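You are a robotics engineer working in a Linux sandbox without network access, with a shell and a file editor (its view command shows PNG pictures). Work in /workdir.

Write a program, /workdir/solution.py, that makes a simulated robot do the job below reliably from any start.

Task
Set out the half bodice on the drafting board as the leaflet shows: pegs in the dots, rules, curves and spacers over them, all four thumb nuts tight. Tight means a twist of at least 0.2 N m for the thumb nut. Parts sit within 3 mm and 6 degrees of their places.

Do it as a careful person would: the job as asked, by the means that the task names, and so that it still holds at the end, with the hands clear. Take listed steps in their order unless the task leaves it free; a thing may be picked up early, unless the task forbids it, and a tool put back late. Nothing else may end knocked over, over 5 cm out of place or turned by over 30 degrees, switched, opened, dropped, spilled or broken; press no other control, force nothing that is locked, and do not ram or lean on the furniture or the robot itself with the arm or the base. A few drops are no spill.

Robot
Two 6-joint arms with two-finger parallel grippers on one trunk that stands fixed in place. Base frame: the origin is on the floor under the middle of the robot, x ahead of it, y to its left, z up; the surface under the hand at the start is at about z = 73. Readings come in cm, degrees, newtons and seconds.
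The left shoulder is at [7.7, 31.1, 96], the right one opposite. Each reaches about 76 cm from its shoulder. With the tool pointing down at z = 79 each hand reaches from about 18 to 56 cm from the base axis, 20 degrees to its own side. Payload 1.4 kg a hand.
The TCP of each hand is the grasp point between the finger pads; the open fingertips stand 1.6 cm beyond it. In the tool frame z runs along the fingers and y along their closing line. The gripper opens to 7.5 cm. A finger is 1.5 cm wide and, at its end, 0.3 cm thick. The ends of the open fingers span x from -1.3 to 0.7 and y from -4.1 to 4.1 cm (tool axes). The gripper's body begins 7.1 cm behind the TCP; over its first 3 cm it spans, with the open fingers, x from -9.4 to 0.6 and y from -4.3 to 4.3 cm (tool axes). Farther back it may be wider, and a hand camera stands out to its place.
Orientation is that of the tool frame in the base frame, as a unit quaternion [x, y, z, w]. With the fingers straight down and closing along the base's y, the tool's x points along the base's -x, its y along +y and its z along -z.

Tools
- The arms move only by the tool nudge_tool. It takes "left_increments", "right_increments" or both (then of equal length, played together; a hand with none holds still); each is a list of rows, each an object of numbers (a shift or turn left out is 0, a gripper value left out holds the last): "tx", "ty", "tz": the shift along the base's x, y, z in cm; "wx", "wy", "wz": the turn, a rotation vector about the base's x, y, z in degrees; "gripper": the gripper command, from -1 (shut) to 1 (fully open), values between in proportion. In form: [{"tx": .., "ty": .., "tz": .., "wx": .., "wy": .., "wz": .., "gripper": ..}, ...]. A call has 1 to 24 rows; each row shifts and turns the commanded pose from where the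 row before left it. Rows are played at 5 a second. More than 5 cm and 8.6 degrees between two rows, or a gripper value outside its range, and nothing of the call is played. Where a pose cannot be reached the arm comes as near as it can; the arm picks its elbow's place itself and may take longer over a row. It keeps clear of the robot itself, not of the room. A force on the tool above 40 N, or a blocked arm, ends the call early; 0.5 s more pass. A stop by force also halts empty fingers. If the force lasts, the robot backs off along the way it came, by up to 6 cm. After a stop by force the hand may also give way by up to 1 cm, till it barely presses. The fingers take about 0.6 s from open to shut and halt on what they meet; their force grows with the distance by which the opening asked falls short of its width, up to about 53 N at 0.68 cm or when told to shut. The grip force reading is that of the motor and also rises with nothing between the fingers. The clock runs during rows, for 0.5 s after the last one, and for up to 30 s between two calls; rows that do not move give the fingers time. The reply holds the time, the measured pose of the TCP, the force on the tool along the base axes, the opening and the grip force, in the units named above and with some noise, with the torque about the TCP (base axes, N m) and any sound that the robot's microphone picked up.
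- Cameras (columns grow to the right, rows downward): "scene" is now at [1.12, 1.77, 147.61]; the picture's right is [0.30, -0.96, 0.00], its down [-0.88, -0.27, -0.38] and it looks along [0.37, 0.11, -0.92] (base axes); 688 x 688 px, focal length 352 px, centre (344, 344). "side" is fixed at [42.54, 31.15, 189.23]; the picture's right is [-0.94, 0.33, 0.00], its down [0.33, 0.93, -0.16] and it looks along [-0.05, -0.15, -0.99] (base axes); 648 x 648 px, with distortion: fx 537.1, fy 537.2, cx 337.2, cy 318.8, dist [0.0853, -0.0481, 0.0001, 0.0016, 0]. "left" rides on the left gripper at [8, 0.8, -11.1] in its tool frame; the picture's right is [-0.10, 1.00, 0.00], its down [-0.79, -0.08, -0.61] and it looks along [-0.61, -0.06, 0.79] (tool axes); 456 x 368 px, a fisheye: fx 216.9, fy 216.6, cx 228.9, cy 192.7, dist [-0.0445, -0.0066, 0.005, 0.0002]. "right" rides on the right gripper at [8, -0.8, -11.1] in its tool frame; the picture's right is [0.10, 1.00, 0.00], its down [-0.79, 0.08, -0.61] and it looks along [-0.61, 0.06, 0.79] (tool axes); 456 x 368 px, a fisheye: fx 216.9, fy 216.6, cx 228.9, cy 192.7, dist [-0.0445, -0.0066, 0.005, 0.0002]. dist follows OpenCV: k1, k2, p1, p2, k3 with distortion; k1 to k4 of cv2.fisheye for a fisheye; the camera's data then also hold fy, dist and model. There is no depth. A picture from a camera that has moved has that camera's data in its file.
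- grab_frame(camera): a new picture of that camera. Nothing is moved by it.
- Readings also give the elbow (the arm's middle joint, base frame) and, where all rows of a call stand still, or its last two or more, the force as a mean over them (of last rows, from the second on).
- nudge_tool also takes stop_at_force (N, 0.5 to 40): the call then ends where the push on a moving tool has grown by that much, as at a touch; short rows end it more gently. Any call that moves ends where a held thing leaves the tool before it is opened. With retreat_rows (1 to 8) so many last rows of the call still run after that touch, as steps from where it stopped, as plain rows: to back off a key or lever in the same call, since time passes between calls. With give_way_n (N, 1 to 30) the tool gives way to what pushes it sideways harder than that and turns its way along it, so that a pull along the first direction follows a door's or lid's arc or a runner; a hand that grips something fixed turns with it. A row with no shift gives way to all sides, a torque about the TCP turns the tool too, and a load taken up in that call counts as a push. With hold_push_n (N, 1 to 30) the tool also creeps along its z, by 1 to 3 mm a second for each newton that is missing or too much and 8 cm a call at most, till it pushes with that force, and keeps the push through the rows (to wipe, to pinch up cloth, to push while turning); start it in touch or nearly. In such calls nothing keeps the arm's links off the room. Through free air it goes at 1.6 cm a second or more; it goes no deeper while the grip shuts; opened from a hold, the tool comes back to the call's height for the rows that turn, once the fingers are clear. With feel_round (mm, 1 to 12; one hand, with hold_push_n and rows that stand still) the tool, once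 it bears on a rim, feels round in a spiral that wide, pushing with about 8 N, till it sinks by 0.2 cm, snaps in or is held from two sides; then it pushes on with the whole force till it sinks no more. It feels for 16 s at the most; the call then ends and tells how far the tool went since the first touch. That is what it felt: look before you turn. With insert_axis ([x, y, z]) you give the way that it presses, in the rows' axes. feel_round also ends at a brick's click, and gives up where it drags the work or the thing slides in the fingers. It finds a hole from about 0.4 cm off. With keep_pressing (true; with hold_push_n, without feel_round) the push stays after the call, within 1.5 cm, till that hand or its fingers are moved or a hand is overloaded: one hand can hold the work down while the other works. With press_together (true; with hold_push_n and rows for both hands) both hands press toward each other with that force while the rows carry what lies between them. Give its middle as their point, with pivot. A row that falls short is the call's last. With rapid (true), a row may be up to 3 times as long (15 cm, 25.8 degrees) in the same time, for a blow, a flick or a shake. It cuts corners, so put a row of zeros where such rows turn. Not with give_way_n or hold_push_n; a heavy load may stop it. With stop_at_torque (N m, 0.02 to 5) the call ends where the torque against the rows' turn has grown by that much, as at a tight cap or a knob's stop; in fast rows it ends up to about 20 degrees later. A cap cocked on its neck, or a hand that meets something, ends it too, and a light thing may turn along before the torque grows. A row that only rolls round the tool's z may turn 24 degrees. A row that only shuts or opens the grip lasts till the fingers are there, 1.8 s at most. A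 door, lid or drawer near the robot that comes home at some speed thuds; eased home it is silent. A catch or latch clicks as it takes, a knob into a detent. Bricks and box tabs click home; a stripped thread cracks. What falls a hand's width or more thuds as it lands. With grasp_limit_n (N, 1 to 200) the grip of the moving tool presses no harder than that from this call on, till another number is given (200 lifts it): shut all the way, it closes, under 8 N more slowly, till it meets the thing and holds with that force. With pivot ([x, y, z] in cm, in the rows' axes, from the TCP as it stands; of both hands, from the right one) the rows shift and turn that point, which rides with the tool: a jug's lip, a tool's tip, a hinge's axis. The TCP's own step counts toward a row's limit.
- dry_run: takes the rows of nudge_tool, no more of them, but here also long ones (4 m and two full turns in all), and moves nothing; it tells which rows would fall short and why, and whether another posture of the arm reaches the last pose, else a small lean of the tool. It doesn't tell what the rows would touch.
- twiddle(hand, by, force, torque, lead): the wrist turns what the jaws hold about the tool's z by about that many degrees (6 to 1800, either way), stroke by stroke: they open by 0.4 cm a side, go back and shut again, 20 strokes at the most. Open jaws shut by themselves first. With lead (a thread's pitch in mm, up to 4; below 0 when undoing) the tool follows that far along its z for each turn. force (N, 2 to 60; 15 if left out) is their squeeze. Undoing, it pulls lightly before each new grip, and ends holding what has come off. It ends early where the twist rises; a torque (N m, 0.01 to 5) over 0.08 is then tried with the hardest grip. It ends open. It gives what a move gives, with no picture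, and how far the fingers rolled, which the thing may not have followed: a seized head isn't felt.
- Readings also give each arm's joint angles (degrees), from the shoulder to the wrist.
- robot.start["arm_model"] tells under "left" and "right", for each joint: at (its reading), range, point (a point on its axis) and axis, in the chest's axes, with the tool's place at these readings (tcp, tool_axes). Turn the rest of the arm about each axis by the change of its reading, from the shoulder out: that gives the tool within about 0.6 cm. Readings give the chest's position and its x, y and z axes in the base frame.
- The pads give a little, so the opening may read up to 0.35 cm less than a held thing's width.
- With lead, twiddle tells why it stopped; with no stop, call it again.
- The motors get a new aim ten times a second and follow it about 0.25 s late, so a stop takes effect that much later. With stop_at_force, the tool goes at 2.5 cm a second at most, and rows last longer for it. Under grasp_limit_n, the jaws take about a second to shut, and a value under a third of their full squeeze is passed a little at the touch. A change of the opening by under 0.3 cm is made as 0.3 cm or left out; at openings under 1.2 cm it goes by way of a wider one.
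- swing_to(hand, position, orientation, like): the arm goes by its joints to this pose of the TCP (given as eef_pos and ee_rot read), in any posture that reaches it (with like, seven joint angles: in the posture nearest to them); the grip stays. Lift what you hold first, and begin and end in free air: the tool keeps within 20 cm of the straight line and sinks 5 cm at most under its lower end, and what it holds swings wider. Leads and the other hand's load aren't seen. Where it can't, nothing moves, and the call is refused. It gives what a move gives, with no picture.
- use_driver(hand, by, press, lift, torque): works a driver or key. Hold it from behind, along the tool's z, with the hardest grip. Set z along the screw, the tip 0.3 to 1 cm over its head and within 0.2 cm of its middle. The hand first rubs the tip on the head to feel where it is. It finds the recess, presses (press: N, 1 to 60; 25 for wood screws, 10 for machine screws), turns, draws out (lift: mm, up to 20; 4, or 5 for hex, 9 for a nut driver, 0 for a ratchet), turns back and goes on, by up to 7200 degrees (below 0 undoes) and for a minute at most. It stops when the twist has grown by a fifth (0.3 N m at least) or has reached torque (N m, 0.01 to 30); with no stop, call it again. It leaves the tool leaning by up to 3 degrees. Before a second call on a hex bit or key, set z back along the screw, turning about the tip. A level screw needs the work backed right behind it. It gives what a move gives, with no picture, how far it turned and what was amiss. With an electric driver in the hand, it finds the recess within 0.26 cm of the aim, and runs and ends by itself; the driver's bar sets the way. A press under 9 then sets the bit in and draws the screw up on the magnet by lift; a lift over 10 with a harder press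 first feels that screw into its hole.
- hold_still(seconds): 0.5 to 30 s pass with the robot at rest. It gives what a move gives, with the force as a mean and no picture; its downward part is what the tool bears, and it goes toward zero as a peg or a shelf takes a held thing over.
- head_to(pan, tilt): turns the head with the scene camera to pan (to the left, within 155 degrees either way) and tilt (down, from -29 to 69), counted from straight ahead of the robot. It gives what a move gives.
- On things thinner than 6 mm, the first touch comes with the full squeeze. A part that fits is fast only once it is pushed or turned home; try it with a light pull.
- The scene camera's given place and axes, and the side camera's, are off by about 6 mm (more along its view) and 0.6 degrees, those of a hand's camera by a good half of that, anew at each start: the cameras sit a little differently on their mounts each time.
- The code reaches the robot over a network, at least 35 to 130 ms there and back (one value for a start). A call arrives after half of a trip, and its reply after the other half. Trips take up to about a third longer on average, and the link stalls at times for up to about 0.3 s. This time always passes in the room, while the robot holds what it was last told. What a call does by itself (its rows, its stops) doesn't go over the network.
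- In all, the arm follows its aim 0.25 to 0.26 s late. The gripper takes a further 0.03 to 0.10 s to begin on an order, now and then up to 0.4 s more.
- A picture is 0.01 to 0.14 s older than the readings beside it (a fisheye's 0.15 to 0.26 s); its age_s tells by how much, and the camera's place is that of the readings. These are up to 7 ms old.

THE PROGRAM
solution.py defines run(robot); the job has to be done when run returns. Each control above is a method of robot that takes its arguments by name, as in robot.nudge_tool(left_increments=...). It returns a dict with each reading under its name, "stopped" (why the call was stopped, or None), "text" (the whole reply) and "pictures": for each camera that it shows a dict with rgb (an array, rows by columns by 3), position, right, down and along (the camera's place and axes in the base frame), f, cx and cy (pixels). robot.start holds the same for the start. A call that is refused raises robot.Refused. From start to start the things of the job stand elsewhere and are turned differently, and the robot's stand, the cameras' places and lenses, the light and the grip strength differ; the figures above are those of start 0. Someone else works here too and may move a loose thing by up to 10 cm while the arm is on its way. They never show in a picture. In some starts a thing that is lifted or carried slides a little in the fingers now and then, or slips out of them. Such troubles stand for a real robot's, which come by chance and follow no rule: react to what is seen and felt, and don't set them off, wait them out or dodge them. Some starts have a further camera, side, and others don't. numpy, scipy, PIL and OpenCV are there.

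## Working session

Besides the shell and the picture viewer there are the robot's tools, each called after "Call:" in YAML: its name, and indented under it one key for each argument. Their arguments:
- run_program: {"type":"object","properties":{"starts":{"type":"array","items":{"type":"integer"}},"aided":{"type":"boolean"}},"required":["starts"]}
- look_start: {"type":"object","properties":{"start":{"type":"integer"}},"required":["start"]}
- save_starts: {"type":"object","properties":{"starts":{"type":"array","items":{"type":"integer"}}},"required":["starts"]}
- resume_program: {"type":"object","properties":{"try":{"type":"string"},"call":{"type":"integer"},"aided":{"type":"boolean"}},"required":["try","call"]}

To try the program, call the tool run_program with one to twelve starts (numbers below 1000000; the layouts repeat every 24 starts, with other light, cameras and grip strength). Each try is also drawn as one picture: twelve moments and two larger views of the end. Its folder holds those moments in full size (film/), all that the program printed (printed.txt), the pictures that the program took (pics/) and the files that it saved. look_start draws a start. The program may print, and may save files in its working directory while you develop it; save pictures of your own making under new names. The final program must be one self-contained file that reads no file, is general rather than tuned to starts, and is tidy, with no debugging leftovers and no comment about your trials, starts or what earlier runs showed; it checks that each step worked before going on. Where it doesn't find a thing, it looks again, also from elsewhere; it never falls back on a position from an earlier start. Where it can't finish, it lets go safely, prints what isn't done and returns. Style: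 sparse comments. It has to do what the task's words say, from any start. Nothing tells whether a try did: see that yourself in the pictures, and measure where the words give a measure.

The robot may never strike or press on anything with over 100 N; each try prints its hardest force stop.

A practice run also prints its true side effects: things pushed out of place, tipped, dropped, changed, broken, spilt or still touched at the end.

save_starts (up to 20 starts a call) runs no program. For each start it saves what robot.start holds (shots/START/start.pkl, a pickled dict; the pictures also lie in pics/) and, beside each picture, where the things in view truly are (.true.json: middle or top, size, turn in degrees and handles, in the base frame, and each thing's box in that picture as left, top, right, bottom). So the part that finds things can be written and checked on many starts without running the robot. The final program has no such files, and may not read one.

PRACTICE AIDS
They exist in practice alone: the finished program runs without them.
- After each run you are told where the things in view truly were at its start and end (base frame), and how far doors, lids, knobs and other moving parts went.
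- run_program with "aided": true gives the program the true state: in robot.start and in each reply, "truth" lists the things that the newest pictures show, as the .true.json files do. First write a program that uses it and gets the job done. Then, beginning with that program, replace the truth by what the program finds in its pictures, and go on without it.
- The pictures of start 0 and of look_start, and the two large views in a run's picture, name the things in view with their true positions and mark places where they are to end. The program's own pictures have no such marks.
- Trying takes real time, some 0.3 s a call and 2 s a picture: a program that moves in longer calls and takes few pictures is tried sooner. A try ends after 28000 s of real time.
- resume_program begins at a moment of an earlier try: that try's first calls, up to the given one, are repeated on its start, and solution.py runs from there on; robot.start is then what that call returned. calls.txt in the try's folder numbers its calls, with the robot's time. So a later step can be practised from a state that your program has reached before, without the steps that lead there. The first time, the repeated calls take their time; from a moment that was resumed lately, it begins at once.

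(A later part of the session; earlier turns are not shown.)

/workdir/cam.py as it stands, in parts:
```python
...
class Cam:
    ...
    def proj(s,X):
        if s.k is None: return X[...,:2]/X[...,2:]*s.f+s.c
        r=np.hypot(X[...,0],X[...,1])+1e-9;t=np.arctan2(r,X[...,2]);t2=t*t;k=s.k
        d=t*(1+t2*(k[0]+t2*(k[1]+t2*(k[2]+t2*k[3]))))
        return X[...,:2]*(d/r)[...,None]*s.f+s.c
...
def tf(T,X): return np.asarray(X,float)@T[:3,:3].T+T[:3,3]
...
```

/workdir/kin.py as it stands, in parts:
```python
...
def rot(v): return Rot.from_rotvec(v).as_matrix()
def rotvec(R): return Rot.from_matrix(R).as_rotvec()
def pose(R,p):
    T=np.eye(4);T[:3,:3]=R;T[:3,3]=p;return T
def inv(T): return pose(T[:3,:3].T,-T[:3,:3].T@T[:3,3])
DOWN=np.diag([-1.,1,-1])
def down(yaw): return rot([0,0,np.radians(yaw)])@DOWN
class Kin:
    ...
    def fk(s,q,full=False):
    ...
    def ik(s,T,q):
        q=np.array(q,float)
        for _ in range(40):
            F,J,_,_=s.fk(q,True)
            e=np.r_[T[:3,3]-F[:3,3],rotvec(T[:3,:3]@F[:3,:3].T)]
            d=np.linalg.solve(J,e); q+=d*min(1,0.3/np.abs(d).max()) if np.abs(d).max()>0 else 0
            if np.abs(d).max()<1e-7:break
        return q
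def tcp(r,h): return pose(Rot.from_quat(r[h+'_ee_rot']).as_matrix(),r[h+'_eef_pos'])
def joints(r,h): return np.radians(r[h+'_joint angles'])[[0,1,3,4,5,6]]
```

View /workdir/v/a.png

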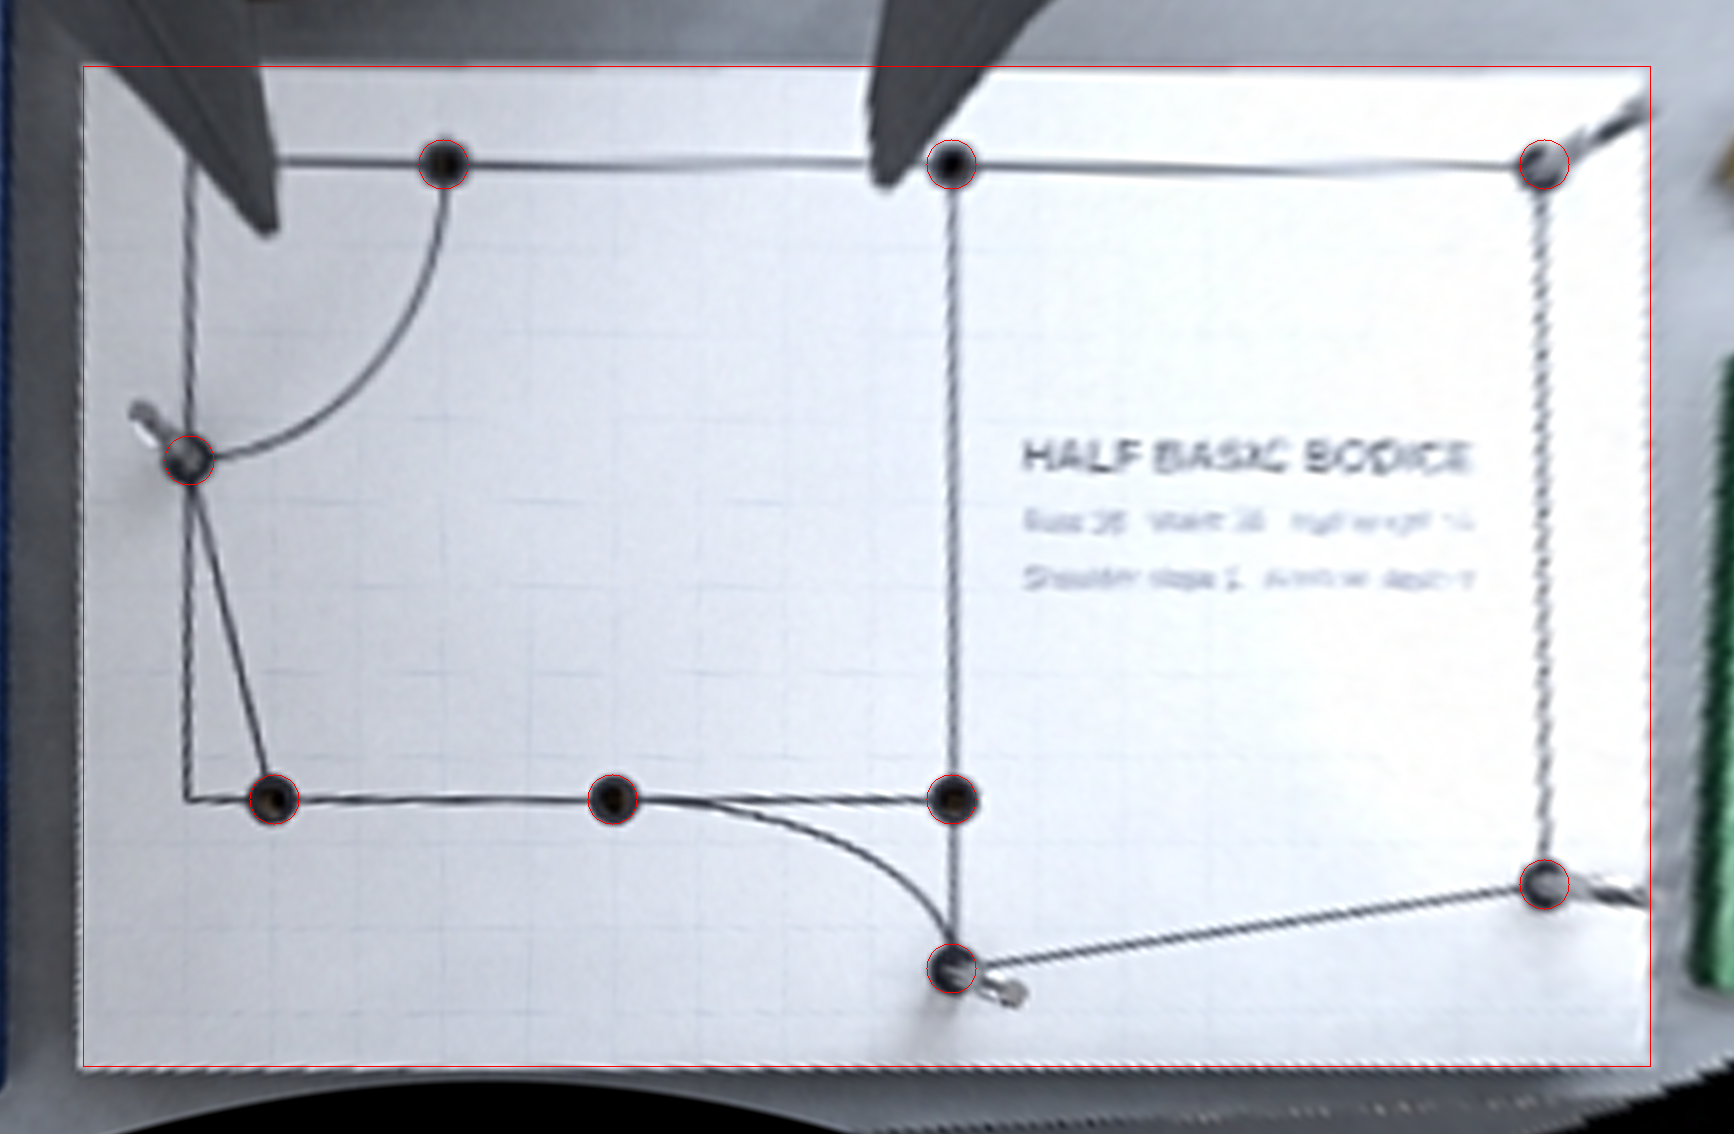

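```bash
cd /workdir; cat > trk.py <<'E'
from cam import *
I=2.54
def bp(u,v): return np.array([(u-8)*I,(4.75-v)*I,0.])
DOT=dict(neck=bp(3,0),chest=bp(9,0),shoulder=bp(1,7.5),mid=bp(5,7.5),arm=bp(9,7.5),nape=bp(0,3.5),under=bp(9,9.5),side=bp(16,8.5),waist=bp(16,0))
def seg(a,b,step=0.5):
    L=np.linalg.norm(b-a);n=max(1,int(L/step));t=(np.arange(n)+.5)/n
    d=(b-a)/L
    return a+t[:,None]*(b-a),np.tile([d[1],-d[0],0],(n,1))
def circle(c,r,n):
    a=(np.arange(n)+.5)*2*np.pi/n;N=np.c_[np.cos(a),np.sin(a),np.zeros(n)];return c+r*N,N
def cat(l): return np.vstack([a for a,b in l]),np.vstack([b for a,b in l])
LN=[((0,0),(16,0)),((0,0),(0,7.5)),((0,7.5),(5.5,7.5)),((7,7.5),(9,7.5)),((9,0),(9,9)),((9,9.5),(16,8.5)),((16,0),(16,8.5)),((0.25,4.5),(1,7.5))]
LX,LNn=cat([seg(bp(*a),bp(*b)) for a,b in LN])
DD=np.array(list(DOT.values()))
k=np.linalg.norm(LX[:,None]-DD,axis=2).min(1)>1.1;LX,LNn=LX[k],LNn[k]
CX,CN=cat([circle(d,0.75,16) for d in DD])
C4=np.array([[-23.5,-15,0],[23.5,-15,0],[23.5,15,0],[-23.5,15,0.]])
EX,EN=cat([seg(C4[i],C4[(i+1)%4],1.0) for i in range(4)])
def samp(img,uv):
    uv=uv.astype(np.float32);return cv2.remap(img,uv[...,0],uv[...,1],cv2.INTER_LINEAR,borderValue=0)
def valid(c,uv):
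    h,w=c.rgb.shape[:2]
    return (uv[...,0]>3)&(uv[...,0]<w-4)&(uv[...,1]>3)&(uv[...,1]<h-4)&(np.linalg.norm(uv-c.c,axis=-1)<222)
def search(c,g,T,X,N,kind,R):
    P=tf(T,X);uv=c.proj(P);Tn=np.cross([0,0,1.],N)
    t=c.proj(P+0.01*Tn@T[:3,:3].T)-uv;t/=np.linalg.norm(t,axis=1)[:,None]
    n=np.c_[t[:,1],-t[:,0]];n*=np.sign(np.sum(n*(c.proj(P+0.01*N@T[:3,:3].T)-uv),1))[:,None]
    s=np.arange(-R-3,R+3.01,0.25)
    pr=sum(samp(g,uv[:,None]+s[:,None]*n[:,None]+o*t[:,None]) for o in(-1,0,1))/3
    m=len(s)-24
    at=lambda o:pr[:,12+o:12+o+m]
    if kind=='ridge': hi=np.minimum(at(-10),at(10));rs=(hi-(at(-2)+at(0)+at(2))/3)/(hi+20);sc=(at(-8)+at(8)-at(-2)-at(2))
    else:
        sg=1 if kind=='rise' else -1
        sc=sg*(at(4)+at(2)-at(-2)-at(-4));rs=sg*(at(6)-at(-6))/(np.maximum(at(6),at(-6))+20)
    j=np.clip(np.argmax(np.where(rs>0.1,sc,-1e3),1),1,m-2);i=np.arange(len(j))
    a,b,d=sc[i,j-1],sc[i,j],sc[i,j+1]
    ok=(rs[i,j]>0.1)&(b>=a)&(b>=d)&valid(c,uv)
    off=s[12+j]+0.25*np.clip((a-d)/(2*(a-2*b+d)-1e-6),-.5,.5)
    return X[ok],(uv+off[:,None]*n)[ok],n[ok]
def solve(c,T,X,U,n,sig):
    for _ in range(4):
        P=tf(T,X);uv=c.proj(P);r=np.sum((uv-U)*n,1)
        G=np.stack([np.sum((c.proj(P+1e-3*e)-uv)*n,1)*1e3 for e in np.eye(3)],1)
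        J=np.c_[np.cross(P,G),G];w=1/(1+(r/sig)**2)**2
        H=J.T@(J*w[:,None]);d=-np.linalg.solve(H+np.diag([30]*3+[.1]*3),J.T@(w*r))
        T=pose(rot(d[:3]),d[3:])@T
    return T,r,H
def board(c,T):
    g=c.img.mean(2);cl=cv2.morphologyEx(g,cv2.MORPH_CLOSE,np.ones((7,7)))
    dt=cv2.distanceTransform((((cl-g)/(cl+20)<0.2)|(cl<120)).astype(np.uint8),cv2.DIST_L2,3)
    sc=np.exp(-dt**2/18)
    P=tf(T,LX[::2]);a=np.radians(np.arange(-7,7.1,.7))
    W=np.stack(np.meshgrid(a,a,np.radians(np.arange(-6,7,2))),-1).reshape(-1,3);Rs=rot(W)
    S=samp(sc,c.proj(np.einsum('kij,nj->kni',Rs,P))).sum(1)
    T=pose(Rs[S.argmax()],[0,0,0])@T
    for R,sig in((8,4),(6,2),(4,1),(2,.6),(2,.5)):
        m=[search(c,g,T,LX,LNn,'ridge',R),search(c,g,T,CX,CN,'rise',min(R,3)),search(c,g,T,EX,EN,'fall',R)]
        X,U,n=[np.vstack(z) for z in zip(*m)]
        T,r,H=solve(c,T,X,U,n,sig)
    k=np.cumsum([len(z[0]) for z in m])
    return T,np.split(r,k[:-1]),H
E
cat > an3.py <<'E'
import pickle,sys,json
from trk import *
np.set_printoptions(precision=2,suppress=True,linewidth=200)
run=sys.argv[1];st=int(run.split('start')[1])%24
s,log=pickle.load(open(run+'/log.pkl','rb'))
b=json.load(open(f'shots/{st}/pics/000_scene.true.json'))['things'][0]
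B=pose(rot([0,0,np.radians(b['yaw'])]),b['centre'][:2]+[75])
out=[]
for i,(tag,cmd,r) in enumerate(log):
    if tag!='pic':continue
    h=list(r['pictures'])[0];c=Cam(r['pictures'][h]);rd=log[i-1][2]
    T,res,H=board(c,inv(c.T)@B)
    Tc=B@inv(T);M=inv(tcp(rd,h))@c.T
    Tt=Tc@inv(M)
    print(h,np.degrees(joints(rd,h)).round(),'dp',Tt[:3,3]-tcp(rd,h)[:3,3],'dr',np.degrees(rotvec(Tc[:3,:3]@c.T[:3,:3].T)),[(len(x),round(float(np.median(x)),2),round(float(np.median(np.abs(x))),2)) for x in res if len(x)])
    out.append((h,r['pictures'][h],rd,T,H,np.concatenate(res)))
pickle.dump((s,B,out),open(run+'/fit.pkl','wb'))
E
python3 an3.py runs/004_start0; python3 an3.py runs/004_start1 | awk 'NR%3==0'
```

```text
left [ 25.  31.  98.  50.  90. -51.] dp [-0.28  0.19 -0.46] dr [-1.97 -0.14  1.95] [(154, -0.02, 0.05), (110, 0.05, 0.12), (87, -0.03, 0.09)]
left [-11.  35.  79.  65.  90.  25.] dp [ 0.35 -0.14 -0.16] dr [-1.8  -1.55  1.32] [(107, -0.01, 0.05), (54, 0.02, 0.12), (58, -0.05, 0.05)]
left [ -4.  16. 105.  60.  90. -82.] dp [-0.12  0.16 -0.45] dr [-2.22 -1.16  2.02] [(175, -0.02, 0.07), (112, 0.05, 0.1), (119, -0.03, 0.12)]
left [ 28.  48.  55.  76.  90. -24.] dp [-0.27  0.14 -0.57] dr [-1.7   0.18  1.7 ] [(159, -0.01, 0.06), (64, 0.04, 0.1), (77, -0.03, 0.07)]
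left [ 8. 42. 77. 63. 90. -5.] dp [-0.01 -0.12 -0.4 ] dr [-1.82 -0.47  1.59] [(149, -0.01, 0.03), (61, 0.02, 0.12), (76, -0.03, 0.07)]
left [ 30.   8. 117.  56.  90.  54.] dp [ 0.01 -0.04 -0.25] dr [-1.43  0.18  1.75] [(211, -0.0, 0.07), (126, 0.08, 0.13), (134, -0.02, 0.09)]
left [ 8. 17. 98. 64. 90. 84.] dp [ 0.27 -0.1  -0.05] dr [-1.64 -0.53  1.4 ] [(168, -0.01, 0.06), (111, 0.07, 0.09), (96, -0.03, 0.08)]
left [  5.  28.  88.  64.  90. -12.] dp [-0.07 -0.24 -0.31] dr [-1.9  -0.65  1.62] [(228, -0.03, 0.08), (123, 0.04, 0.13), (89, -0.07, 0.09)]
left [  5.   5. 123.  53.  90. -26.] dp [-0.08 -0.25 -0.41] dr [-1.92 -1.01  1.57] [(171, -0.01, 0.05), (121, 0.04, 0.12), (120, 0.0, 0.12)]
left [ -5.  17.  98.  64.  90. -27.] dp [ 0.07 -0.23 -0.32] dr [-1.89 -1.4   1.5 ] [(238, 0.01, 0.06), (140, 0.05, 0.12), (130, -0.03, 0.14)]
left [19. 27. 92. 61. 90. -7.] dp [-0.08  0.01 -0.35] dr [-1.76 -0.31  1.75] [(207, -0.0, 0.06), (115, 0.0, 0.12), (102, -0.01, 0.09)]
left [-11.  21. 110.  50.  90.   8.] dp [ 0.3  -0.22 -0.29] dr [-1.76 -1.31  1.49] [(175, 0.02, 0.07), (79, 0.02, 0.12), (75, -0.04, 0.06)]
left [ -1.  -1. 124.  57.  90. -42.] dp [-0.02 -0.07 -0.43] dr [-1.98 -1.41  2.  ] [(176, 0.0, 0.06), (126, 0.05, 0.13), (125, -0.01, 0.08)]
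left [ 28.  48.  63.  68.  90. -29.] dp [-0.17  0.17 -0.45] dr [-1.81 -0.06  1.78] [(146, -0.01, 0.06), (47, 0.06, 0.09), (70, -0.04, 0.07)]
left [  4.  17. 116.  48.  90. -68.] dp [-0.11 -0.07 -0.45] dr [-2.17 -0.88  1.64] [(177, -0.03, 0.07), (122, 0.03, 0.13), (120, -0.03, 0.11)]
left [ 22.  25. 106.  48.  90.  34.] dp [ 0.09 -0.01 -0.25] dr [-1.65 -0.27  1.71] [(191, 0.01, 0.08), (96, 0.01, 0.12), (73, -0.05, 0.08)]
left [ -6.  11. 124.  46.  90.  64.] dp [ 0.42 -0.12 -0.1 ] dr [-1.68 -0.96  1.44] [(124, -0.0, 0.08), (79, 0.01, 0.09), (73, -0.02, 0.06)]
left [ 23.  14. 110.  55.  90.  91.] dp [ 0.23  0.09 -0.15] dr [-1.58 -0.05  1.7 ] [(185, 0.02, 0.08), (109, 0.02, 0.12), (109, -0.04, 0.09)]
left [ -9.  19. 106.  55.  90. -21.] dp [ 0.16 -0.25 -0.32] dr [-1.84 -1.45  1.61] [(234, 0.02, 0.06), (129, 0.06, 0.14), (100, -0.02, 0.13)]
left [-11.  26.  88.  66.  90. -18.] dp [ 0.22 -0.2  -0.3 ] dr [-1.79 -1.61  1.38] [(199, 0.01, 0.06), (111, 0.08, 0.12), (83, -0.11, 0.12)]
left [ 4. 30. 87. 62. 90. 49.] dp [ 0.29  0.05 -0.09] dr [-1.59 -0.76  1.67] [(143, -0.01, 0.06), (79, 0.04, 0.09), (73, -0.05, 0.06)]
left [ -8.  13. 111.  58.  90.  60.] dp [ 0.39 -0.1  -0.13] dr [-1.7  -1.09  1.42] [(137, 0.0, 0.09), (78, 0.02, 0.11), (79, -0.01, 0.07)]
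left [-11.  -4. 123.  60.  90.  63.] dp [ 0.55 -0.04 -0.11] dr [-1.74 -1.22  1.41] [(151, 0.0, 0.08), (84, 0.07, 0.1), (81, -0.06, 0.08)]
left [-21.  -6. 125.  61.  90.  52.] dp [ 0.63  0.02 -0.13] dr [-1.63 -1.63  1.55] [(133, 0.02, 0.07), (78, 0.06, 0.1), (78, -0.04, 0.06)]
left [-22.   3. 117.  60.  90.  29.] dp [ 0.54 -0.09 -0.2 ] dr [-1.65 -1.64  1.56] [(147, 0.01, 0.06), (78, 0.06, 0.13), (74, -0.06, 0.08)]
left [ 16.  15. 105.  60.  90.  83.] dp [ 0.25  0.08 -0.12] dr [-1.62 -0.26  1.77] [(176, -0.01, 0.05), (126, 0.04, 0.13), (105, -0.05, 0.08)]
left [  2.   7. 124.  51.  90.  71.] dp [ 0.35 -0.14 -0.08] dr [-1.62 -0.67  1.62] [(146, 0.0, 0.06), (97, 0.02, 0.09), (81, -0.01, 0.06)]
left [ 10.  -6. 132.  53.  90. -65.] dp [-0.11  0.02 -0.46] dr [-2.17 -0.88  1.95] [(161, -0.02, 0.06), (82, 0.02, 0.11), (111, -0.05, 0.12)]
left [25. 40. 68. 71. 90. 27.] dp [ 0.09  0.01 -0.33] dr [-1.54  0.03  1.69] [(160, -0.01, 0.08), (69, 0.05, 0.09), (82, -0.03, 0.09)]
left [ 28.  49.  51.  79.  90. -41.] dp [-0.23  0.22 -0.47] dr [-1.83 -0.09  1.96] [(162, -0.02, 0.06), (71, 0.08, 0.12), (80, -0.03, 0.08)]
right [47. 46. 53. 80. 90. 37.] dp [ 0.61  0.55 -0.5 ] dr [-0.93 -3.15 -2.4 ] [(233, 0.01, 0.06), (129, 0.14, 0.17), (112, -0.04, 0.11)]
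right [42. 27. 88. 66. 90. 84.] dp [ 0.36  0.06 -0.42] dr [-1.57 -3.15 -1.9 ] [(142, -0.02, 0.04), (44, 0.11, 0.15), (73, -0.01, 0.05)]
right [48. 31. 87. 63. 90. 40.] dp [ 0.62  0.43 -0.47] dr [-1.02 -3.21 -2.51] [(209, -0.01, 0.08), (125, 0.1, 0.14), (122, 0.0, 0.1)]
right [42. 69. 22. 85. 90. 49.] dp [ 0.88  0.88 -0.28] dr [ 0.29 -4.42 -1.17] [(143, 0.01, 0.06), (56, 0.11, 0.14), (75, 0.01, 0.1)]
right [42. 69. 24. 87. 90. 50.] dp [ 0.48  0.33 -0.51] dr [-1.43 -2.9  -1.94] [(148, -0.0, 0.06), (48, 0.08, 0.1), (73, -0.01, 0.07)]
right [44. 43. 76. 62. 90. 89.] dp [ 0.58 -0.2  -0.59] dr [-1.58 -3.05 -2.27] [(135, -0.0, 0.06), (45, 0.03, 0.13), (70, 0.0, 0.04)]
right [59. 80. 18. 81. 90. -3.] dp [-0.23  0.    0.55] dr [ 0.87 -1.05 -1.12] [(68, 0.02, 0.04), (21, -0.34, 0.59), (24, 0.12, 0.15)]
right [54. 62. 59. 61. 89. 62.] dp [ 0.6  -0.2   0.76] dr [-4.19 -3.69 -0.34] [(71, -0.07, 0.4), (43, 0.07, 0.51), (49, 0.08, 0.3)]
right [61. 47. 81. 53. 89. 18.] dp [ 0.57  0.57 -0.43] dr [ 1.85 -3.42 -3.06] [(79, 0.47, 0.6), (54, 0.11, 0.81), (94, -0.0, 0.19)]
right [25. 40. 81. 60. 90. 84.] dp [ 0.22 -0.25 -0.39] dr [-2.21 -2.61 -1.96] [(58, -0.0, 0.02), (16, -0.04, 0.09), (41, 0.02, 0.04)]
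right [ 54.  41.  86.  54.  90. -33.] dp [ 0.    0.83 -0.4 ] dr [-0.85 -2.92 -2.53] [(117, -0.0, 0.08), (79, 0.01, 0.25), (84, 0.04, 0.14)]
right [ 42.  50.  73.  57.  90. -29.] dp [ 0.75 -1.04 -1.07] dr [-1.62  0.23 -1.13] [(92, 0.08, 0.46), (29, -0.08, 0.66), (57, 0.06, 0.18)]
right [ 45.  62.  47.  70.  90. -44.] dp [ 0.34  0.6  -0.42] dr [ 0.25  0.42 -2.48] [(91, 0.01, 0.14), (56, -0.07, 0.37), (76, 0.14, 0.38)]
right [ 46.  28. 100.  54.  90. -15.] dp [ 0.24  0.81 -0.33] dr [-1.14 -2.86 -2.2 ] [(101, -0.02, 0.06), (43, 0.2, 0.25), (99, -0.03, 0.1)]
right [52. 68. 24. 85. 90. -2.] dp [ 0.92  1.52 -0.37] dr [ 1.21 -4.5  -2.19] [(189, 0.02, 0.09), (109, 0.12, 0.15), (106, -0.05, 0.15)]
right [ 31.  45.  88.  48.  90. -10.] dp [ 0.29  0.6  -0.3 ] dr [-1.53 -2.6  -2.18] [(158, -0.02, 0.06), (108, -0.04, 0.14), (84, -0.08, 0.09)]
right [ 34.  33. 103.  45.  90. -44.] dp [ 0.51 -1.62 -0.65] dr [-6.87  4.6  -6.79] [(7, -0.3, 0.56), (32, -0.06, 0.45), (32, -0.21, 0.89)]
right [43. 41. 91. 47. 90. 25.] dp [ 0.96 -0.68 -0.45] dr [-0.53 -2.01 -1.94] [(106, 0.08, 0.25), (72, 0.06, 0.8), (53, 0.1, 0.22)]
right [ 30.  20. 108.  51.  90.   5.] dp [ 0.38  0.64 -0.23] dr [-1.31 -2.79 -2.25] [(143, -0.02, 0.05), (125, 0.0, 0.13), (125, -0.03, 0.08)]
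right [63. 30. 93. 56. 90. 34.] dp [ 0.57  0.84 -0.6 ] dr [-0.32 -3.32 -2.33] [(146, -0.0, 0.05), (80, 0.11, 0.17), (68, -0.02, 0.07)]
right [ 32.  14. 124.  43.  90.  66.] dp [ 0.43 -0.06 -0.35] dr [-1.62 -3.09 -1.97] [(101, -0.02, 0.04), (47, 0.08, 0.11), (51, -0.06, 0.06)]
right [40. 27. 96. 55. 90. 94.] dp [ 0.51 -0.26 -0.35] dr [-1.5  -3.03 -2.41] [(118, -0.01, 0.03), (46, 0.12, 0.15), (66, 0.01, 0.03)]
right [47. 44. 86. 49. 90. 52.] dp [0.48 0.52 0.86] dr [-0.82 -6.67 -2.24] [(72, 0.01, 0.4), (18, -0.47, 0.74), (41, -0.0, 0.22)]
right [ 57.  35. 106.  39.  91.  60.] dp [-0.34 -0.29 -0.85] dr [-1.92  8.34  0.88] [(17, 0.03, 0.57), (18, -0.22, 0.83), (12, -0.06, 0.18)]
right [ 39.  45.  69.  66.  90. -17.] dp [ 0.14  0.92 -0.27] dr [-1.08 -2.78 -2.28] [(156, -0.01, 0.05), (108, 0.13, 0.17), (129, -0.04, 0.07)]
right [ 20.  39. 101.  42.  90.  73.] dp [ 0.22 -0.37 -0.3 ] dr [-2.25 -2.34 -1.93] [(23, 0.02, 0.02), (14, -0.13, 0.13), (24, 0.01, 0.03)]
right [36. 45. 77. 57. 90. 76.] dp [ 0.6  -0.24 -0.38] dr [-1.52 -2.93 -2.42] [(100, 0.01, 0.02), (32, 0.07, 0.1), (55, 0.01, 0.04)]
right [34. 34. 93. 53. 90. 26.] dp [ 0.41  0.42 -0.38] dr [-1.45 -2.88 -2.14] [(145, -0.02, 0.05), (89, 0.06, 0.12), (70, -0.06, 0.08)]
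right [50. 50. 77. 52. 90. 24.] dp [ 0.72 -0.43 -0.47] dr [-3.9  -3.59 -2.11] [(95, 0.06, 0.28), (35, -0.22, 0.47), (25, -0.39, 0.71)]
right [ 64.  42.  86.  53.  90. -27.] dp [ 0.02  0.98 -0.54] dr [-0.55 -3.08 -2.51] [(143, -0.01, 0.09), (87, 0.04, 0.17), (102, 0.01, 0.1)]
left [ -4.  16. 105.  61.  90. -82.] dp [ 0.09  0.22 -0.12] dr [-0.08 -1.54  0.39] [(83, -0.03, 0.14), (68, 0.1, 0.21), (75, -0.1, 0.18)]
left [ 30.   8. 117.  56.  90.  54.] dp [-0.23  0.01 -0.17] dr [-0.68 -1.08 -0.  ] [(184, 0.01, 0.07), (127, 0.22, 0.23), (120, -0.11, 0.12)]
left [  4.   6. 123.  52.  90. -26.] dp [-0.03  0.15 -0.14] dr [-0.25 -1.4  -0.07] [(135, 0.0, 0.05), (125, 0.29, 0.31), (123, -0.04, 0.08)]
left [-11.  21. 111.  50.  90.   8.] dp [-0.35  0.26 -0.11] dr [-0.18 -1.2   0.01] [(128, 0.02, 0.06), (79, 0.28, 0.28), (61, -0.12, 0.14)]
left [  4.  17. 116.  48.  90. -68.] dp [ 0.1   0.04 -0.14] dr [-0.19 -1.51  0.05] [(59, -0.03, 0.15), (27, -0.05, 0.21), (59, -0.07, 0.11)]
left [ 23.  14. 111.  55.  90.  91.] dp [-0.33 -0.15 -0.09] dr [-0.73 -1.45  0.17] [(154, -0.01, 0.07), (91, 0.18, 0.24), (85, -0.08, 0.09)]
left [ 4. 30. 88. 62. 90. 49.] dp [-0.41  0.27 -0.08] dr [-0.5  -1.37  0.01] [(129, -0.02, 0.06), (62, 0.33, 0.33), (70, -0.07, 0.09)]
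left [-21.  -6. 125.  61.  90.  52.] dp [-0.48 -0.02 -0.23] dr [-0.14 -1.79 -0.03] [(87, 0.0, 0.06), (48, 0.3, 0.3), (57, -0.06, 0.07)]
left [  2.   7. 123.  50.  90.  71.] dp [-0.39 -0.13 -0.07] dr [-0.54 -1.42 -0.  ] [(112, 0.02, 0.05), (72, 0.2, 0.22), (67, -0.05, 0.07)]
left [ 28.  49.  50.  80.  90. -41.] dp [ 0.22  0.18 -0.16] dr [-0.36 -1.23  0.41] [(195, -0.04, 0.06), (131, 0.29, 0.29), (102, -0.1, 0.13)]
right [48. 31. 86. 63. 90. 40.] dp [-0.11 -0.28 -0.5 ] dr [ 1.03  1.14 -0.59] [(188, 0.02, 0.09), (109, 0.27, 0.28), (122, -0.07, 0.14)]
right [44. 43. 76. 62. 90. 90.] dp [-0.09 -0.28 -0.52] dr [ 1.06  1.23 -0.33] [(201, -0.03, 0.05), (112, 0.17, 0.19), (87, -0.03, 0.1)]
right [ 67.  52.  74.  56.  90. -31.] dp [ 0.08 -0.93 -0.98] dr [-0.33  1.58 -1.29] [(99, -0.04, 0.1), (62, 0.18, 0.2), (61, -0.08, 0.1)]
right [ 46.  47.  80.  53.  90. -80.] dp [ 0.06 -0.3  -0.76] dr [ 1.33  1.14 -0.01] [(158, 0.01, 0.05), (84, 0.27, 0.27), (92, -0.03, 0.07)]
right [ 58.  69.  24.  84.  90. -53.] dp [ 0.85  0.48 -0.88] dr [ 2.92 -0.05  0.21] [(163, 0.0, 0.07), (94, 0.24, 0.25), (83, -0.04, 0.08)]
right [ 50.  46.  84.  50.  90. -25.] dp [ 0.18 -0.62 -0.7 ] dr [ 1.03  1.23 -0.17] [(127, 0.01, 0.07), (84, 0.27, 0.3), (51, -0.1, 0.12)]
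right [ 38.  23. 113.  46.  90.  16.] dp [-0.19 -0.19 -0.46] dr [ 1.34  0.72 -0.17] [(107, 0.04, 0.07), (115, 0.18, 0.22), (110, -0.11, 0.14)]
right [62. 44. 94. 45. 90.  8.] dp [ 0.11 -0.8  -0.81] dr [ 0.36  1.29 -0.35] [(68, 0.01, 0.05), (64, 0.1, 0.19), (57, -0.05, 0.09)]
right [40. 59. 54. 67. 90. 23.] dp [ 0.08 -0.38 -0.52] dr [ 1.33  0.93 -0.34] [(181, 0.01, 0.09), (110, 0.22, 0.23), (72, -0.06, 0.12)]
right [ 64.  44.  86.  46.  92. -64.] dp [ 0.43 -0.58 -1.06] dr [ 0.64  1.14 -1.2 ] [(122, -0.04, 0.08), (65, 0.14, 0.16), (64, -0.03, 0.12)]
```

```bash
cd /workdir; cat > an4.py <<'E'
import pickle,sys,json
from trk import *
from scipy.optimize import least_squares
np.set_printoptions(precision=2,suppress=True,linewidth=200)
for run in sys.argv[1:]:
  s,B,out=pickle.load(open(run+'/fit.pkl','rb'))
  for h in('left','right'):
    K=Kin(s,h);O=[o for o in out if o[0]==h and np.median(np.abs(o[5]))<0.16 and len(o[5])>200 and joints(o[2],h)[2]>0.5]
    Ms=[inv(tcp(o[2],h))@Cam(o[1]).T for o in O]
    M=pose(Rot.from_matrix([m[:3,:3] for m in Ms]).mean().as_matrix(),np.mean([m[:3,3] for m in Ms],0))
    print(run,h,len(O),'M',M[:3,3],np.std([m[:3,3] for m in Ms],0),M[:3,:3].T.round(4).tolist())
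    Q=[K.ik(Cam(o[1]).T@inv(M),joints(o[2],h)) for o in O]
    print('q-diff',np.degrees(np.std([q-joints(o[2],h) for q,o in zip(Q,O)],0)),np.degrees(np.mean([q-joints(o[2],h) for q,o in zip(Q,O)],0)))
    def G(q):
        T,J,A,P=K.fk(q,True)
        m=[(P[2]+P[1])/2,P[2],(P[2]+P[3])/2,P[4],P[5]];w=[1.2,.6,.9,.7,.8];first=[1,1,2,3,4]
        return np.array([sum(wi*np.cross(mi-P[j],[0,0,-.098])@A[j] for mi,wi,f in zip(m,w,first) if f>=j) for j in range(6)])
    Gs=[G(q) for q in Q]
    for mode in range(3):
        def f(x,show=False):
            r=[]
            Bb=pose(rot([0,0,x[3]]),x[:3]+B[:3,3])@pose(B[:3,:3],[0,0,0])
            for q,o,g in zip(Q,O,Gs):
                dq=x[4:10]+(mode>0)*x[16:22]*g*.01+(mode>1)*x[22:28]*np.sin(q-np.mean(Q,0))
                Tt=K.fk(q+dq);Mt=pose(rot(x[10:13]),x[13:16])@M
                To=Bb@inv(o[3])@inv(Mt)
                r.append(np.r_[To[:3,3]-Tt[:3,3],np.degrees(rotvec(To[:3,:3]@Tt[:3,:3].T))*.3])
                if show: print(np.degrees(K.ik(To,q)-q-dq),r[-1])
            return np.r_[np.ravel(r),x[10:13]*3,x[13:16]*.05,x[:3]*.1,x[4:10]*.3,x[16:22]*.05,x[22:]*.5]
        r=least_squares(f,np.zeros(28),loss='soft_l1',f_scale=.1);x=r.x
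        print(mode,'rms',r.fun[:6*len(O)].reshape(-1,6).std(0),'board',x[:3],np.degrees(x[3]).round(2),'dq',np.degrees(x[4:10]),'cam',np.degrees(x[10:13]),x[13:16],'c',x[16:22],'sc',x[22:]*100)
        if mode==1 and h=='left' and run[-1]=='0':f(x,True)
E
python3 an4.py runs/004_start0 runs/004_start1
```

```text
runs/004_start0 left 30 M [  8.08   0.76 -11.1 ] [0.05 0.06 0.02] [[-0.0972, 0.9953, 0.0011], [-0.7871, -0.0761, -0.6121], [-0.6091, -0.0604, 0.7908]]
q-diff [0.07 0.06 0.13 0.06 0.04 0.08] [ 0.04 -0.1   0.13 -0.05 -0.05  0.05]
0 rms [0.06 0.1  0.08 0.07 0.05 0.06] board [ 0.12 -0.1   0.34] 0.92 dq [-1.2  -0.28  0.85 -1.29 -1.94  1.24] cam [-0.15 -0.27 -0.13] [ 0.08 -0.15 -0.26] c [0. 0. 0. 0. 0. 0.] sc [0. 0. 0. 0. 0. 0.]
1 rms [0.04 0.07 0.05 0.07 0.06 0.06] board [0.01 0.01 0.19] 1.21 dq [-1.47 -1.98  1.55 -0.3  -1.95  1.32] cam [-0.21 -0.28 -0.07] [ 0.04 -0.15  0.37] c [-0.    0.2  -0.29 -0.51  0.21  0.  ] sc [0. 0. 0. 0. 0. 0.]
[ 0.1  -0.04  0.23 -0.31  0.35  0.43] [-0.01  0.02 -0.05  0.08 -0.07  0.1 ]
[-0.1  -0.66  0.81 -0.68 -0.41 -0.39] [-0.04 -0.03  0.09 -0.08 -0.19 -0.09]
[-0.22  0.06  0.04 -0.09 -0.11  0.13] [-0.02  0.09 -0.05 -0.03 -0.    0.1 ]
[ 0.09 -0.33  0.9  -0.58  0.32  0.18] [-0.09  0.05 -0.13  0.08 -0.04  0.03]
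[ 0.04 -0.11  0.26 -0.22 -0.01 -0.07] [-0.03 -0.02 -0.04 -0.01 -0.02 -0.03]
[ 0.11  0.31 -0.15  0.14  0.26  0.19] [ 0.    0.02 -0.09  0.11  0.04  0.03]
[ 0.3  -0.25  0.24 -0.18  0.14  0.09] [-0.07 -0.13  0.02  0.03 -0.06 -0.06]
[ 0.19 -0.08  0.09  0.06 -0.04  0.15] [-0.08 -0.13  0.02 -0.01  0.02 -0.01]
[ 0.28  0.09 -0.03  0.07  0.03  0.18] [-0.03 -0.11 -0.02  0.01  0.04 -0.03]
[ 0.13 -0.12  0.07 -0.08 -0.09  0.01] [ 0.02 -0.09  0.03 -0.02 -0.04 -0.04]
[-0.02  0.07 -0.03 -0.03  0.21  0.08] [ 0.04  0.06 -0.03  0.06 -0.01  0.03]
[-0.04  0.01 -0.   -0.05 -0.29 -0.23] [ 0.03 -0.04 -0.   -0.08 -0.03 -0.06]
[-0.14  0.1  -0.07  0.02  0.    0.24] [ 0.    0.04 -0.01 -0.    0.02  0.12]
[ 0.03 -0.3   0.52 -0.47  0.36  0.2 ] [ 0.02  0.06 -0.    0.06 -0.11  0.05]
[ 0.21  0.15 -0.12 -0.03  0.    0.17] [ 0.05 -0.11 -0.03  0.    0.   -0.01]
[-0.06 -0.07  0.18 -0.27  0.21  0.03] [ 0.05  0.08 -0.05  0.04 -0.07  0.03]
[ 0.03 -0.09 -0.02  0.09 -0.18 -0.2 ] [-0.02 -0.06  0.06 -0.05 -0.01 -0.07]
[ 0.07 -0.09  0.24 -0.24  0.27  0.16] [-0.    0.04 -0.08  0.06 -0.05  0.03]
[ 0.04 -0.08  0.02 -0.02 -0.21  0.  ] [ 0.02 -0.08  0.03 -0.06 -0.03 -0.01]
[ 0.03 -0.22  0.18 -0.24 -0.2  -0.2 ] [ 0.05 -0.05  0.04 -0.04 -0.1  -0.07]
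[-0.14 -0.4   0.4  -0.29  0.09 -0.08] [-0.03  0.12  0.07  0.02 -0.09  0.02]
[-0.06 -0.12  0.15 -0.07 -0.26 -0.31] [-0.05 -0.04  0.02 -0.08 -0.03 -0.07]
[-0.24  0.33 -0.36  0.24 -0.34 -0.45] [ 0.05  0.02  0.06 -0.11  0.04 -0.07]
[-0.49  0.41 -0.43  0.3  -0.51 -0.57] [ 0.04  0.08  0.08 -0.17  0.02 -0.03]
[-0.36  0.33 -0.35  0.29 -0.53 -0.47] [ 0.03  0.04  0.05 -0.18  0.   -0.03]
[-0.02 -0.15  0.26 -0.19  0.17  0.12] [-0.02  0.06 -0.04  0.04 -0.04  0.04]
[ 0.19 -0.04 -0.1   0.21 -0.01  0.14] [-0.02 -0.09  0.06 -0.    0.02 -0.02]
[ 0.1   0.37 -0.34  0.2   0.15  0.43] [ 0.04 -0.02  0.02  0.05  0.07  0.1 ]
[-0.02  0.03  0.08 -0.19  0.25  0.05] [ 0.07  0.06 -0.08  0.06 -0.05  0.02]
[ 0.08 -0.56  0.96 -0.7   0.43  0.42] [-0.03  0.06  0.02  0.08 -0.13  0.11]
2 rms [0.04 0.06 0.05 0.03 0.04 0.04] board [ 0.28 -0.12 -0.11] 0.98 dq [-1.18  1.64  0.27 -0.79 -1.94  1.43] cam [-0.21 -0.19 -0.02] [ 0.03 -0.12  0.4 ] c [ 0.   -0.44  0.05 -0.7   0.05  0.  ] sc [ -0.76   4.53  -0.2    0.05 -64.65  -0.2 ]
runs/004_start0 right 13 M [  8.03  -0.84 -11.09] [0.05 0.03 0.02] [[0.0984, 0.9951, 0.0015], [-0.787, 0.0787, -0.6119], [-0.609, 0.059, 0.791]]
q-diff [0.04 0.06 0.11 0.03 0.05 0.04] [-0.05  0.02 -0.01  0.04  0.   -0.02]
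0 rms [0.07 0.1  0.12 0.07 0.03 0.05] board [-0.09 -0.18  0.11] 0.8 dq [ 1.12 -0.29  0.78 -1.46  2.97  2.53] cam [-0.19 -0.31  0.09] [-0.56 -0.01  0.08] c [0. 0. 0. 0. 0. 0.] sc [0. 0. 0. 0. 0. 0.]
1 rms [0.06 0.09 0.1  0.07 0.03 0.05] board [-0.18 -0.37  0.1 ] 0.74 dq [ 1.07 -2.72  1.76 -0.8   2.94  2.54] cam [-0.13 -0.29  0.08] [-0.58  0.    0.59] c [-0.    0.26 -0.26 -0.27  0.02  0.  ] sc [0. 0. 0. 0. 0. 0.]
2 rms [0.06 0.08 0.1  0.06 0.02 0.04] board [-0.   -0.02  0.02] 0.85 dq [ 1.2  -3.63  0.49 -0.5   2.95  2.56] cam [-0.14 -0.27  0.09] [-0.59  0.01  0.57] c [ 0.    0.57 -0.24 -0.34  0.01 -0.  ] sc [-1.32 -2.57  0.63 -0.12 -4.15 -0.07]
runs/004_start1 left 25 M [  8.1    0.8  -11.11] [0.03 0.06 0.02] [[-0.097, 0.9953, -0.0003], [-0.7872, -0.0769, -0.6119], [-0.609, -0.0592, 0.7909]]
q-diff [0.09 0.05 0.08 0.06 0.04 0.09] [-0.01 -0.1   0.14 -0.02  0.    0.  ]
0 rms [0.06 0.07 0.06 0.06 0.05 0.05] board [ 0.2  -0.13  0.79] -0.69 dq [ 0.12 -0.4   0.64 -1.72 -0.2  -0.56] cam [ 0.03  0.18 -0.03] [ 0.15  0.25 -0.76] c [0. 0. 0. 0. 0. 0.] sc [0. 0. 0. 0. 0. 0.]
1 rms [0.04 0.05 0.04 0.06 0.05 0.05] board [ 0.09 -0.09  0.29] -0.62 dq [ 0.08 -1.81  0.98 -0.97 -0.24 -0.51] cam [-0.06  0.19 -0.01] [0.12 0.27 0.12] c [-0.    0.16 -0.13 -0.56  0.12  0.  ] sc [0. 0. 0. 0. 0. 0.]
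2 rms [0.04 0.05 0.04 0.03 0.03 0.04] board [ 0.24 -0.19  0.06] -0.77 dq [ 0.25  1.18 -0.55 -1.11 -0.21 -0.48] cam [-0.03  0.25  0.01] [0.12 0.29 0.27] c [ 0.   -0.39  0.29 -0.42  0.05 -0.  ] sc [ -0.43   4.03  -0.29  -0.94 -53.66  -0.19]
runs/004_start1 right 23 M [  8.08  -0.81 -11.09] [0.05 0.06 0.02] [[0.0981, 0.9952, -0.0003], [-0.7869, 0.0774, -0.6123], [-0.6093, 0.0602, 0.7907]]
q-diff [0.07 0.08 0.12 0.1  0.03 0.09] [-0.03 -0.1   0.2  -0.1  -0.   -0.04]
0 rms [0.09 0.13 0.14 0.09 0.04 0.11] board [-0.01  0.01 -1.28] -0.6 dq [-0.96 -0.13  0.91 -0.74 -1.73  0.06] cam [ 0.09 -0.11 -0.1 ] [ 0.15 -0.06  1.63] c [0. 0. 0. 0. 0. 0.] sc [0. 0. 0. 0. 0. 0.]
1 rms [0.07 0.13 0.14 0.09 0.04 0.11] board [-0.1  -0.12 -1.07] -0.63 dq [-1.02 -1.85  1.38 -0.21 -1.73  0.02] cam [ 0.09 -0.11 -0.09] [ 0.13 -0.04  1.81] c [-0.    0.17 -0.09 -0.5  -0.13  0.  ] sc [0. 0. 0. 0. 0. 0.]
2 rms [0.07 0.11 0.14 0.09 0.03 0.09] board [ 0.17  0.2  -1.02] -0.6 dq [-0.97 -1.06  0.25 -0.1  -1.72  0.05] cam [ 0.09 -0.14 -0.06] [ 0.09 -0.05  1.5 ] c [ 0.    0.21 -0.1  -0.6  -0.04  0.  ] sc [-1.59 -1.02  0.22  0.02 18.29 -0.05]
```

```bash
cd /workdir; cat > exp2.py <<'E'
import pickle
def run(robot):
    s=robot.start; log=[]
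    cmd={h:tcp(s,h) for h in('left','right')}
    def go(h,T,g=None,still=5):
        d=T[:3,3]-cmd[h][:3,3];w=np.degrees(rotvec(T[:3,:3]@cmd[h][:3,:3].T))
        n=int(max(1,np.ceil(np.linalg.norm(d)/2.5),np.ceil(np.linalg.norm(w)/6)));cmd[h]=T
        row=dict(zip(['tx','ty','tz','wx','wy','wz'],map(float,np.r_[d,w]/n)))
        if g is not None: row['gripper']=g
        rows=[row]*n+[{}]*still
        while rows:
            r=robot.nudge_tool(**{h+'_increments':rows[:24]});rows=rows[24:]
            if r['stopped']: print(r['stopped']);cmd[h]=tcp(r,h)
        log.append(('go',dict(cmd),r));print(h,T[:3,3],r[h+'_eef_pos'],r[h+'_joint angles'],r[h+'_gripper_width']);return r
    def pic(h):
        r=robot.grab_frame(camera=h);log.append(('pic',dict(cmd),r))
    def ori(yaw,tilt): return rot([0,0,np.radians(yaw)])@rot([0,-np.radians(tilt),0])@DOWN
    def at(cam,yaw,tilt):
        R=ori(yaw,tilt);return pose(R,np.array(cam)-R@[8,0,-11.1])
    # fingers against the board
    for g in(1,.3,-.3,-1,1):
        go('left',pose(DOWN,[31,24,84]),g);pic('left')
    go('left',at([40,30,92],0,45));pic('left')
    go('left',at([43,30,88],0,50));pic('left')
    go('left',at([44,28,82],0,60));pic('left')
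    go('left',at([46,26,80.5],0,60));pic('left')
    go('left',at([40,26,90],0,60));
    go('left',at([46,22,90],-15,75));pic('left')
    go('left',at([46,16,85],-15,75));pic('left')
    go('left',at([46,24,98],-15,85));pic('left')
    go('left',at([36,28,92],0,60));
    go('left',at([30,37,83],10,60));pic('left')
    go('left',at([28,37,81],10,60));pic('left')
    go('left',at([30,37,92],10,50));
    go('right',at([36,-13,88],20,50));pic('right')
    go('right',at([37,-13,80],20,60));pic('right')
    go('right',at([38,-13,78],20,62));pic('right')
    go('right',at([38,-10,80],40,62));pic('right')
    go('right',at([36,-13,90],20,40));
    go('right',pose(down(0),[30,0,88]));
    go('left',pose(down(0),[32,30,92]));
    go('left',pose(down(-90)@rot([0,np.radians(40),0]),[30,12,92]));pic('left')
    go('left',pose(down(-90)@rot([0,np.radians(-0),0]),[30,15,94]));pic('left')
    pickle.dump((s,log),open('log.pkl','wb'))
E
python3 - <<'E'
import sys; sys.path.insert(0,'/workdir')
from kin import *
def ori(yaw,tilt): return rot([0,0,np.radians(yaw)])@rot([0,-np.radians(tilt),0])@DOWN
print(ori(0,30)[:,2],(down(0)@rot([0,np.radians(40),0]))[:,2])
E
sed -i 's/down(-90)@rot(\[0,np.radians(40),0\]),\[30,12,92\]/ori(-90,30),[30,11,90]/' exp2.py; cat kin.py exp2.py > solution.py
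```

```text
[ 0.5        0.        -0.8660254] [-0.64278761  0.         -0.76604444]
```

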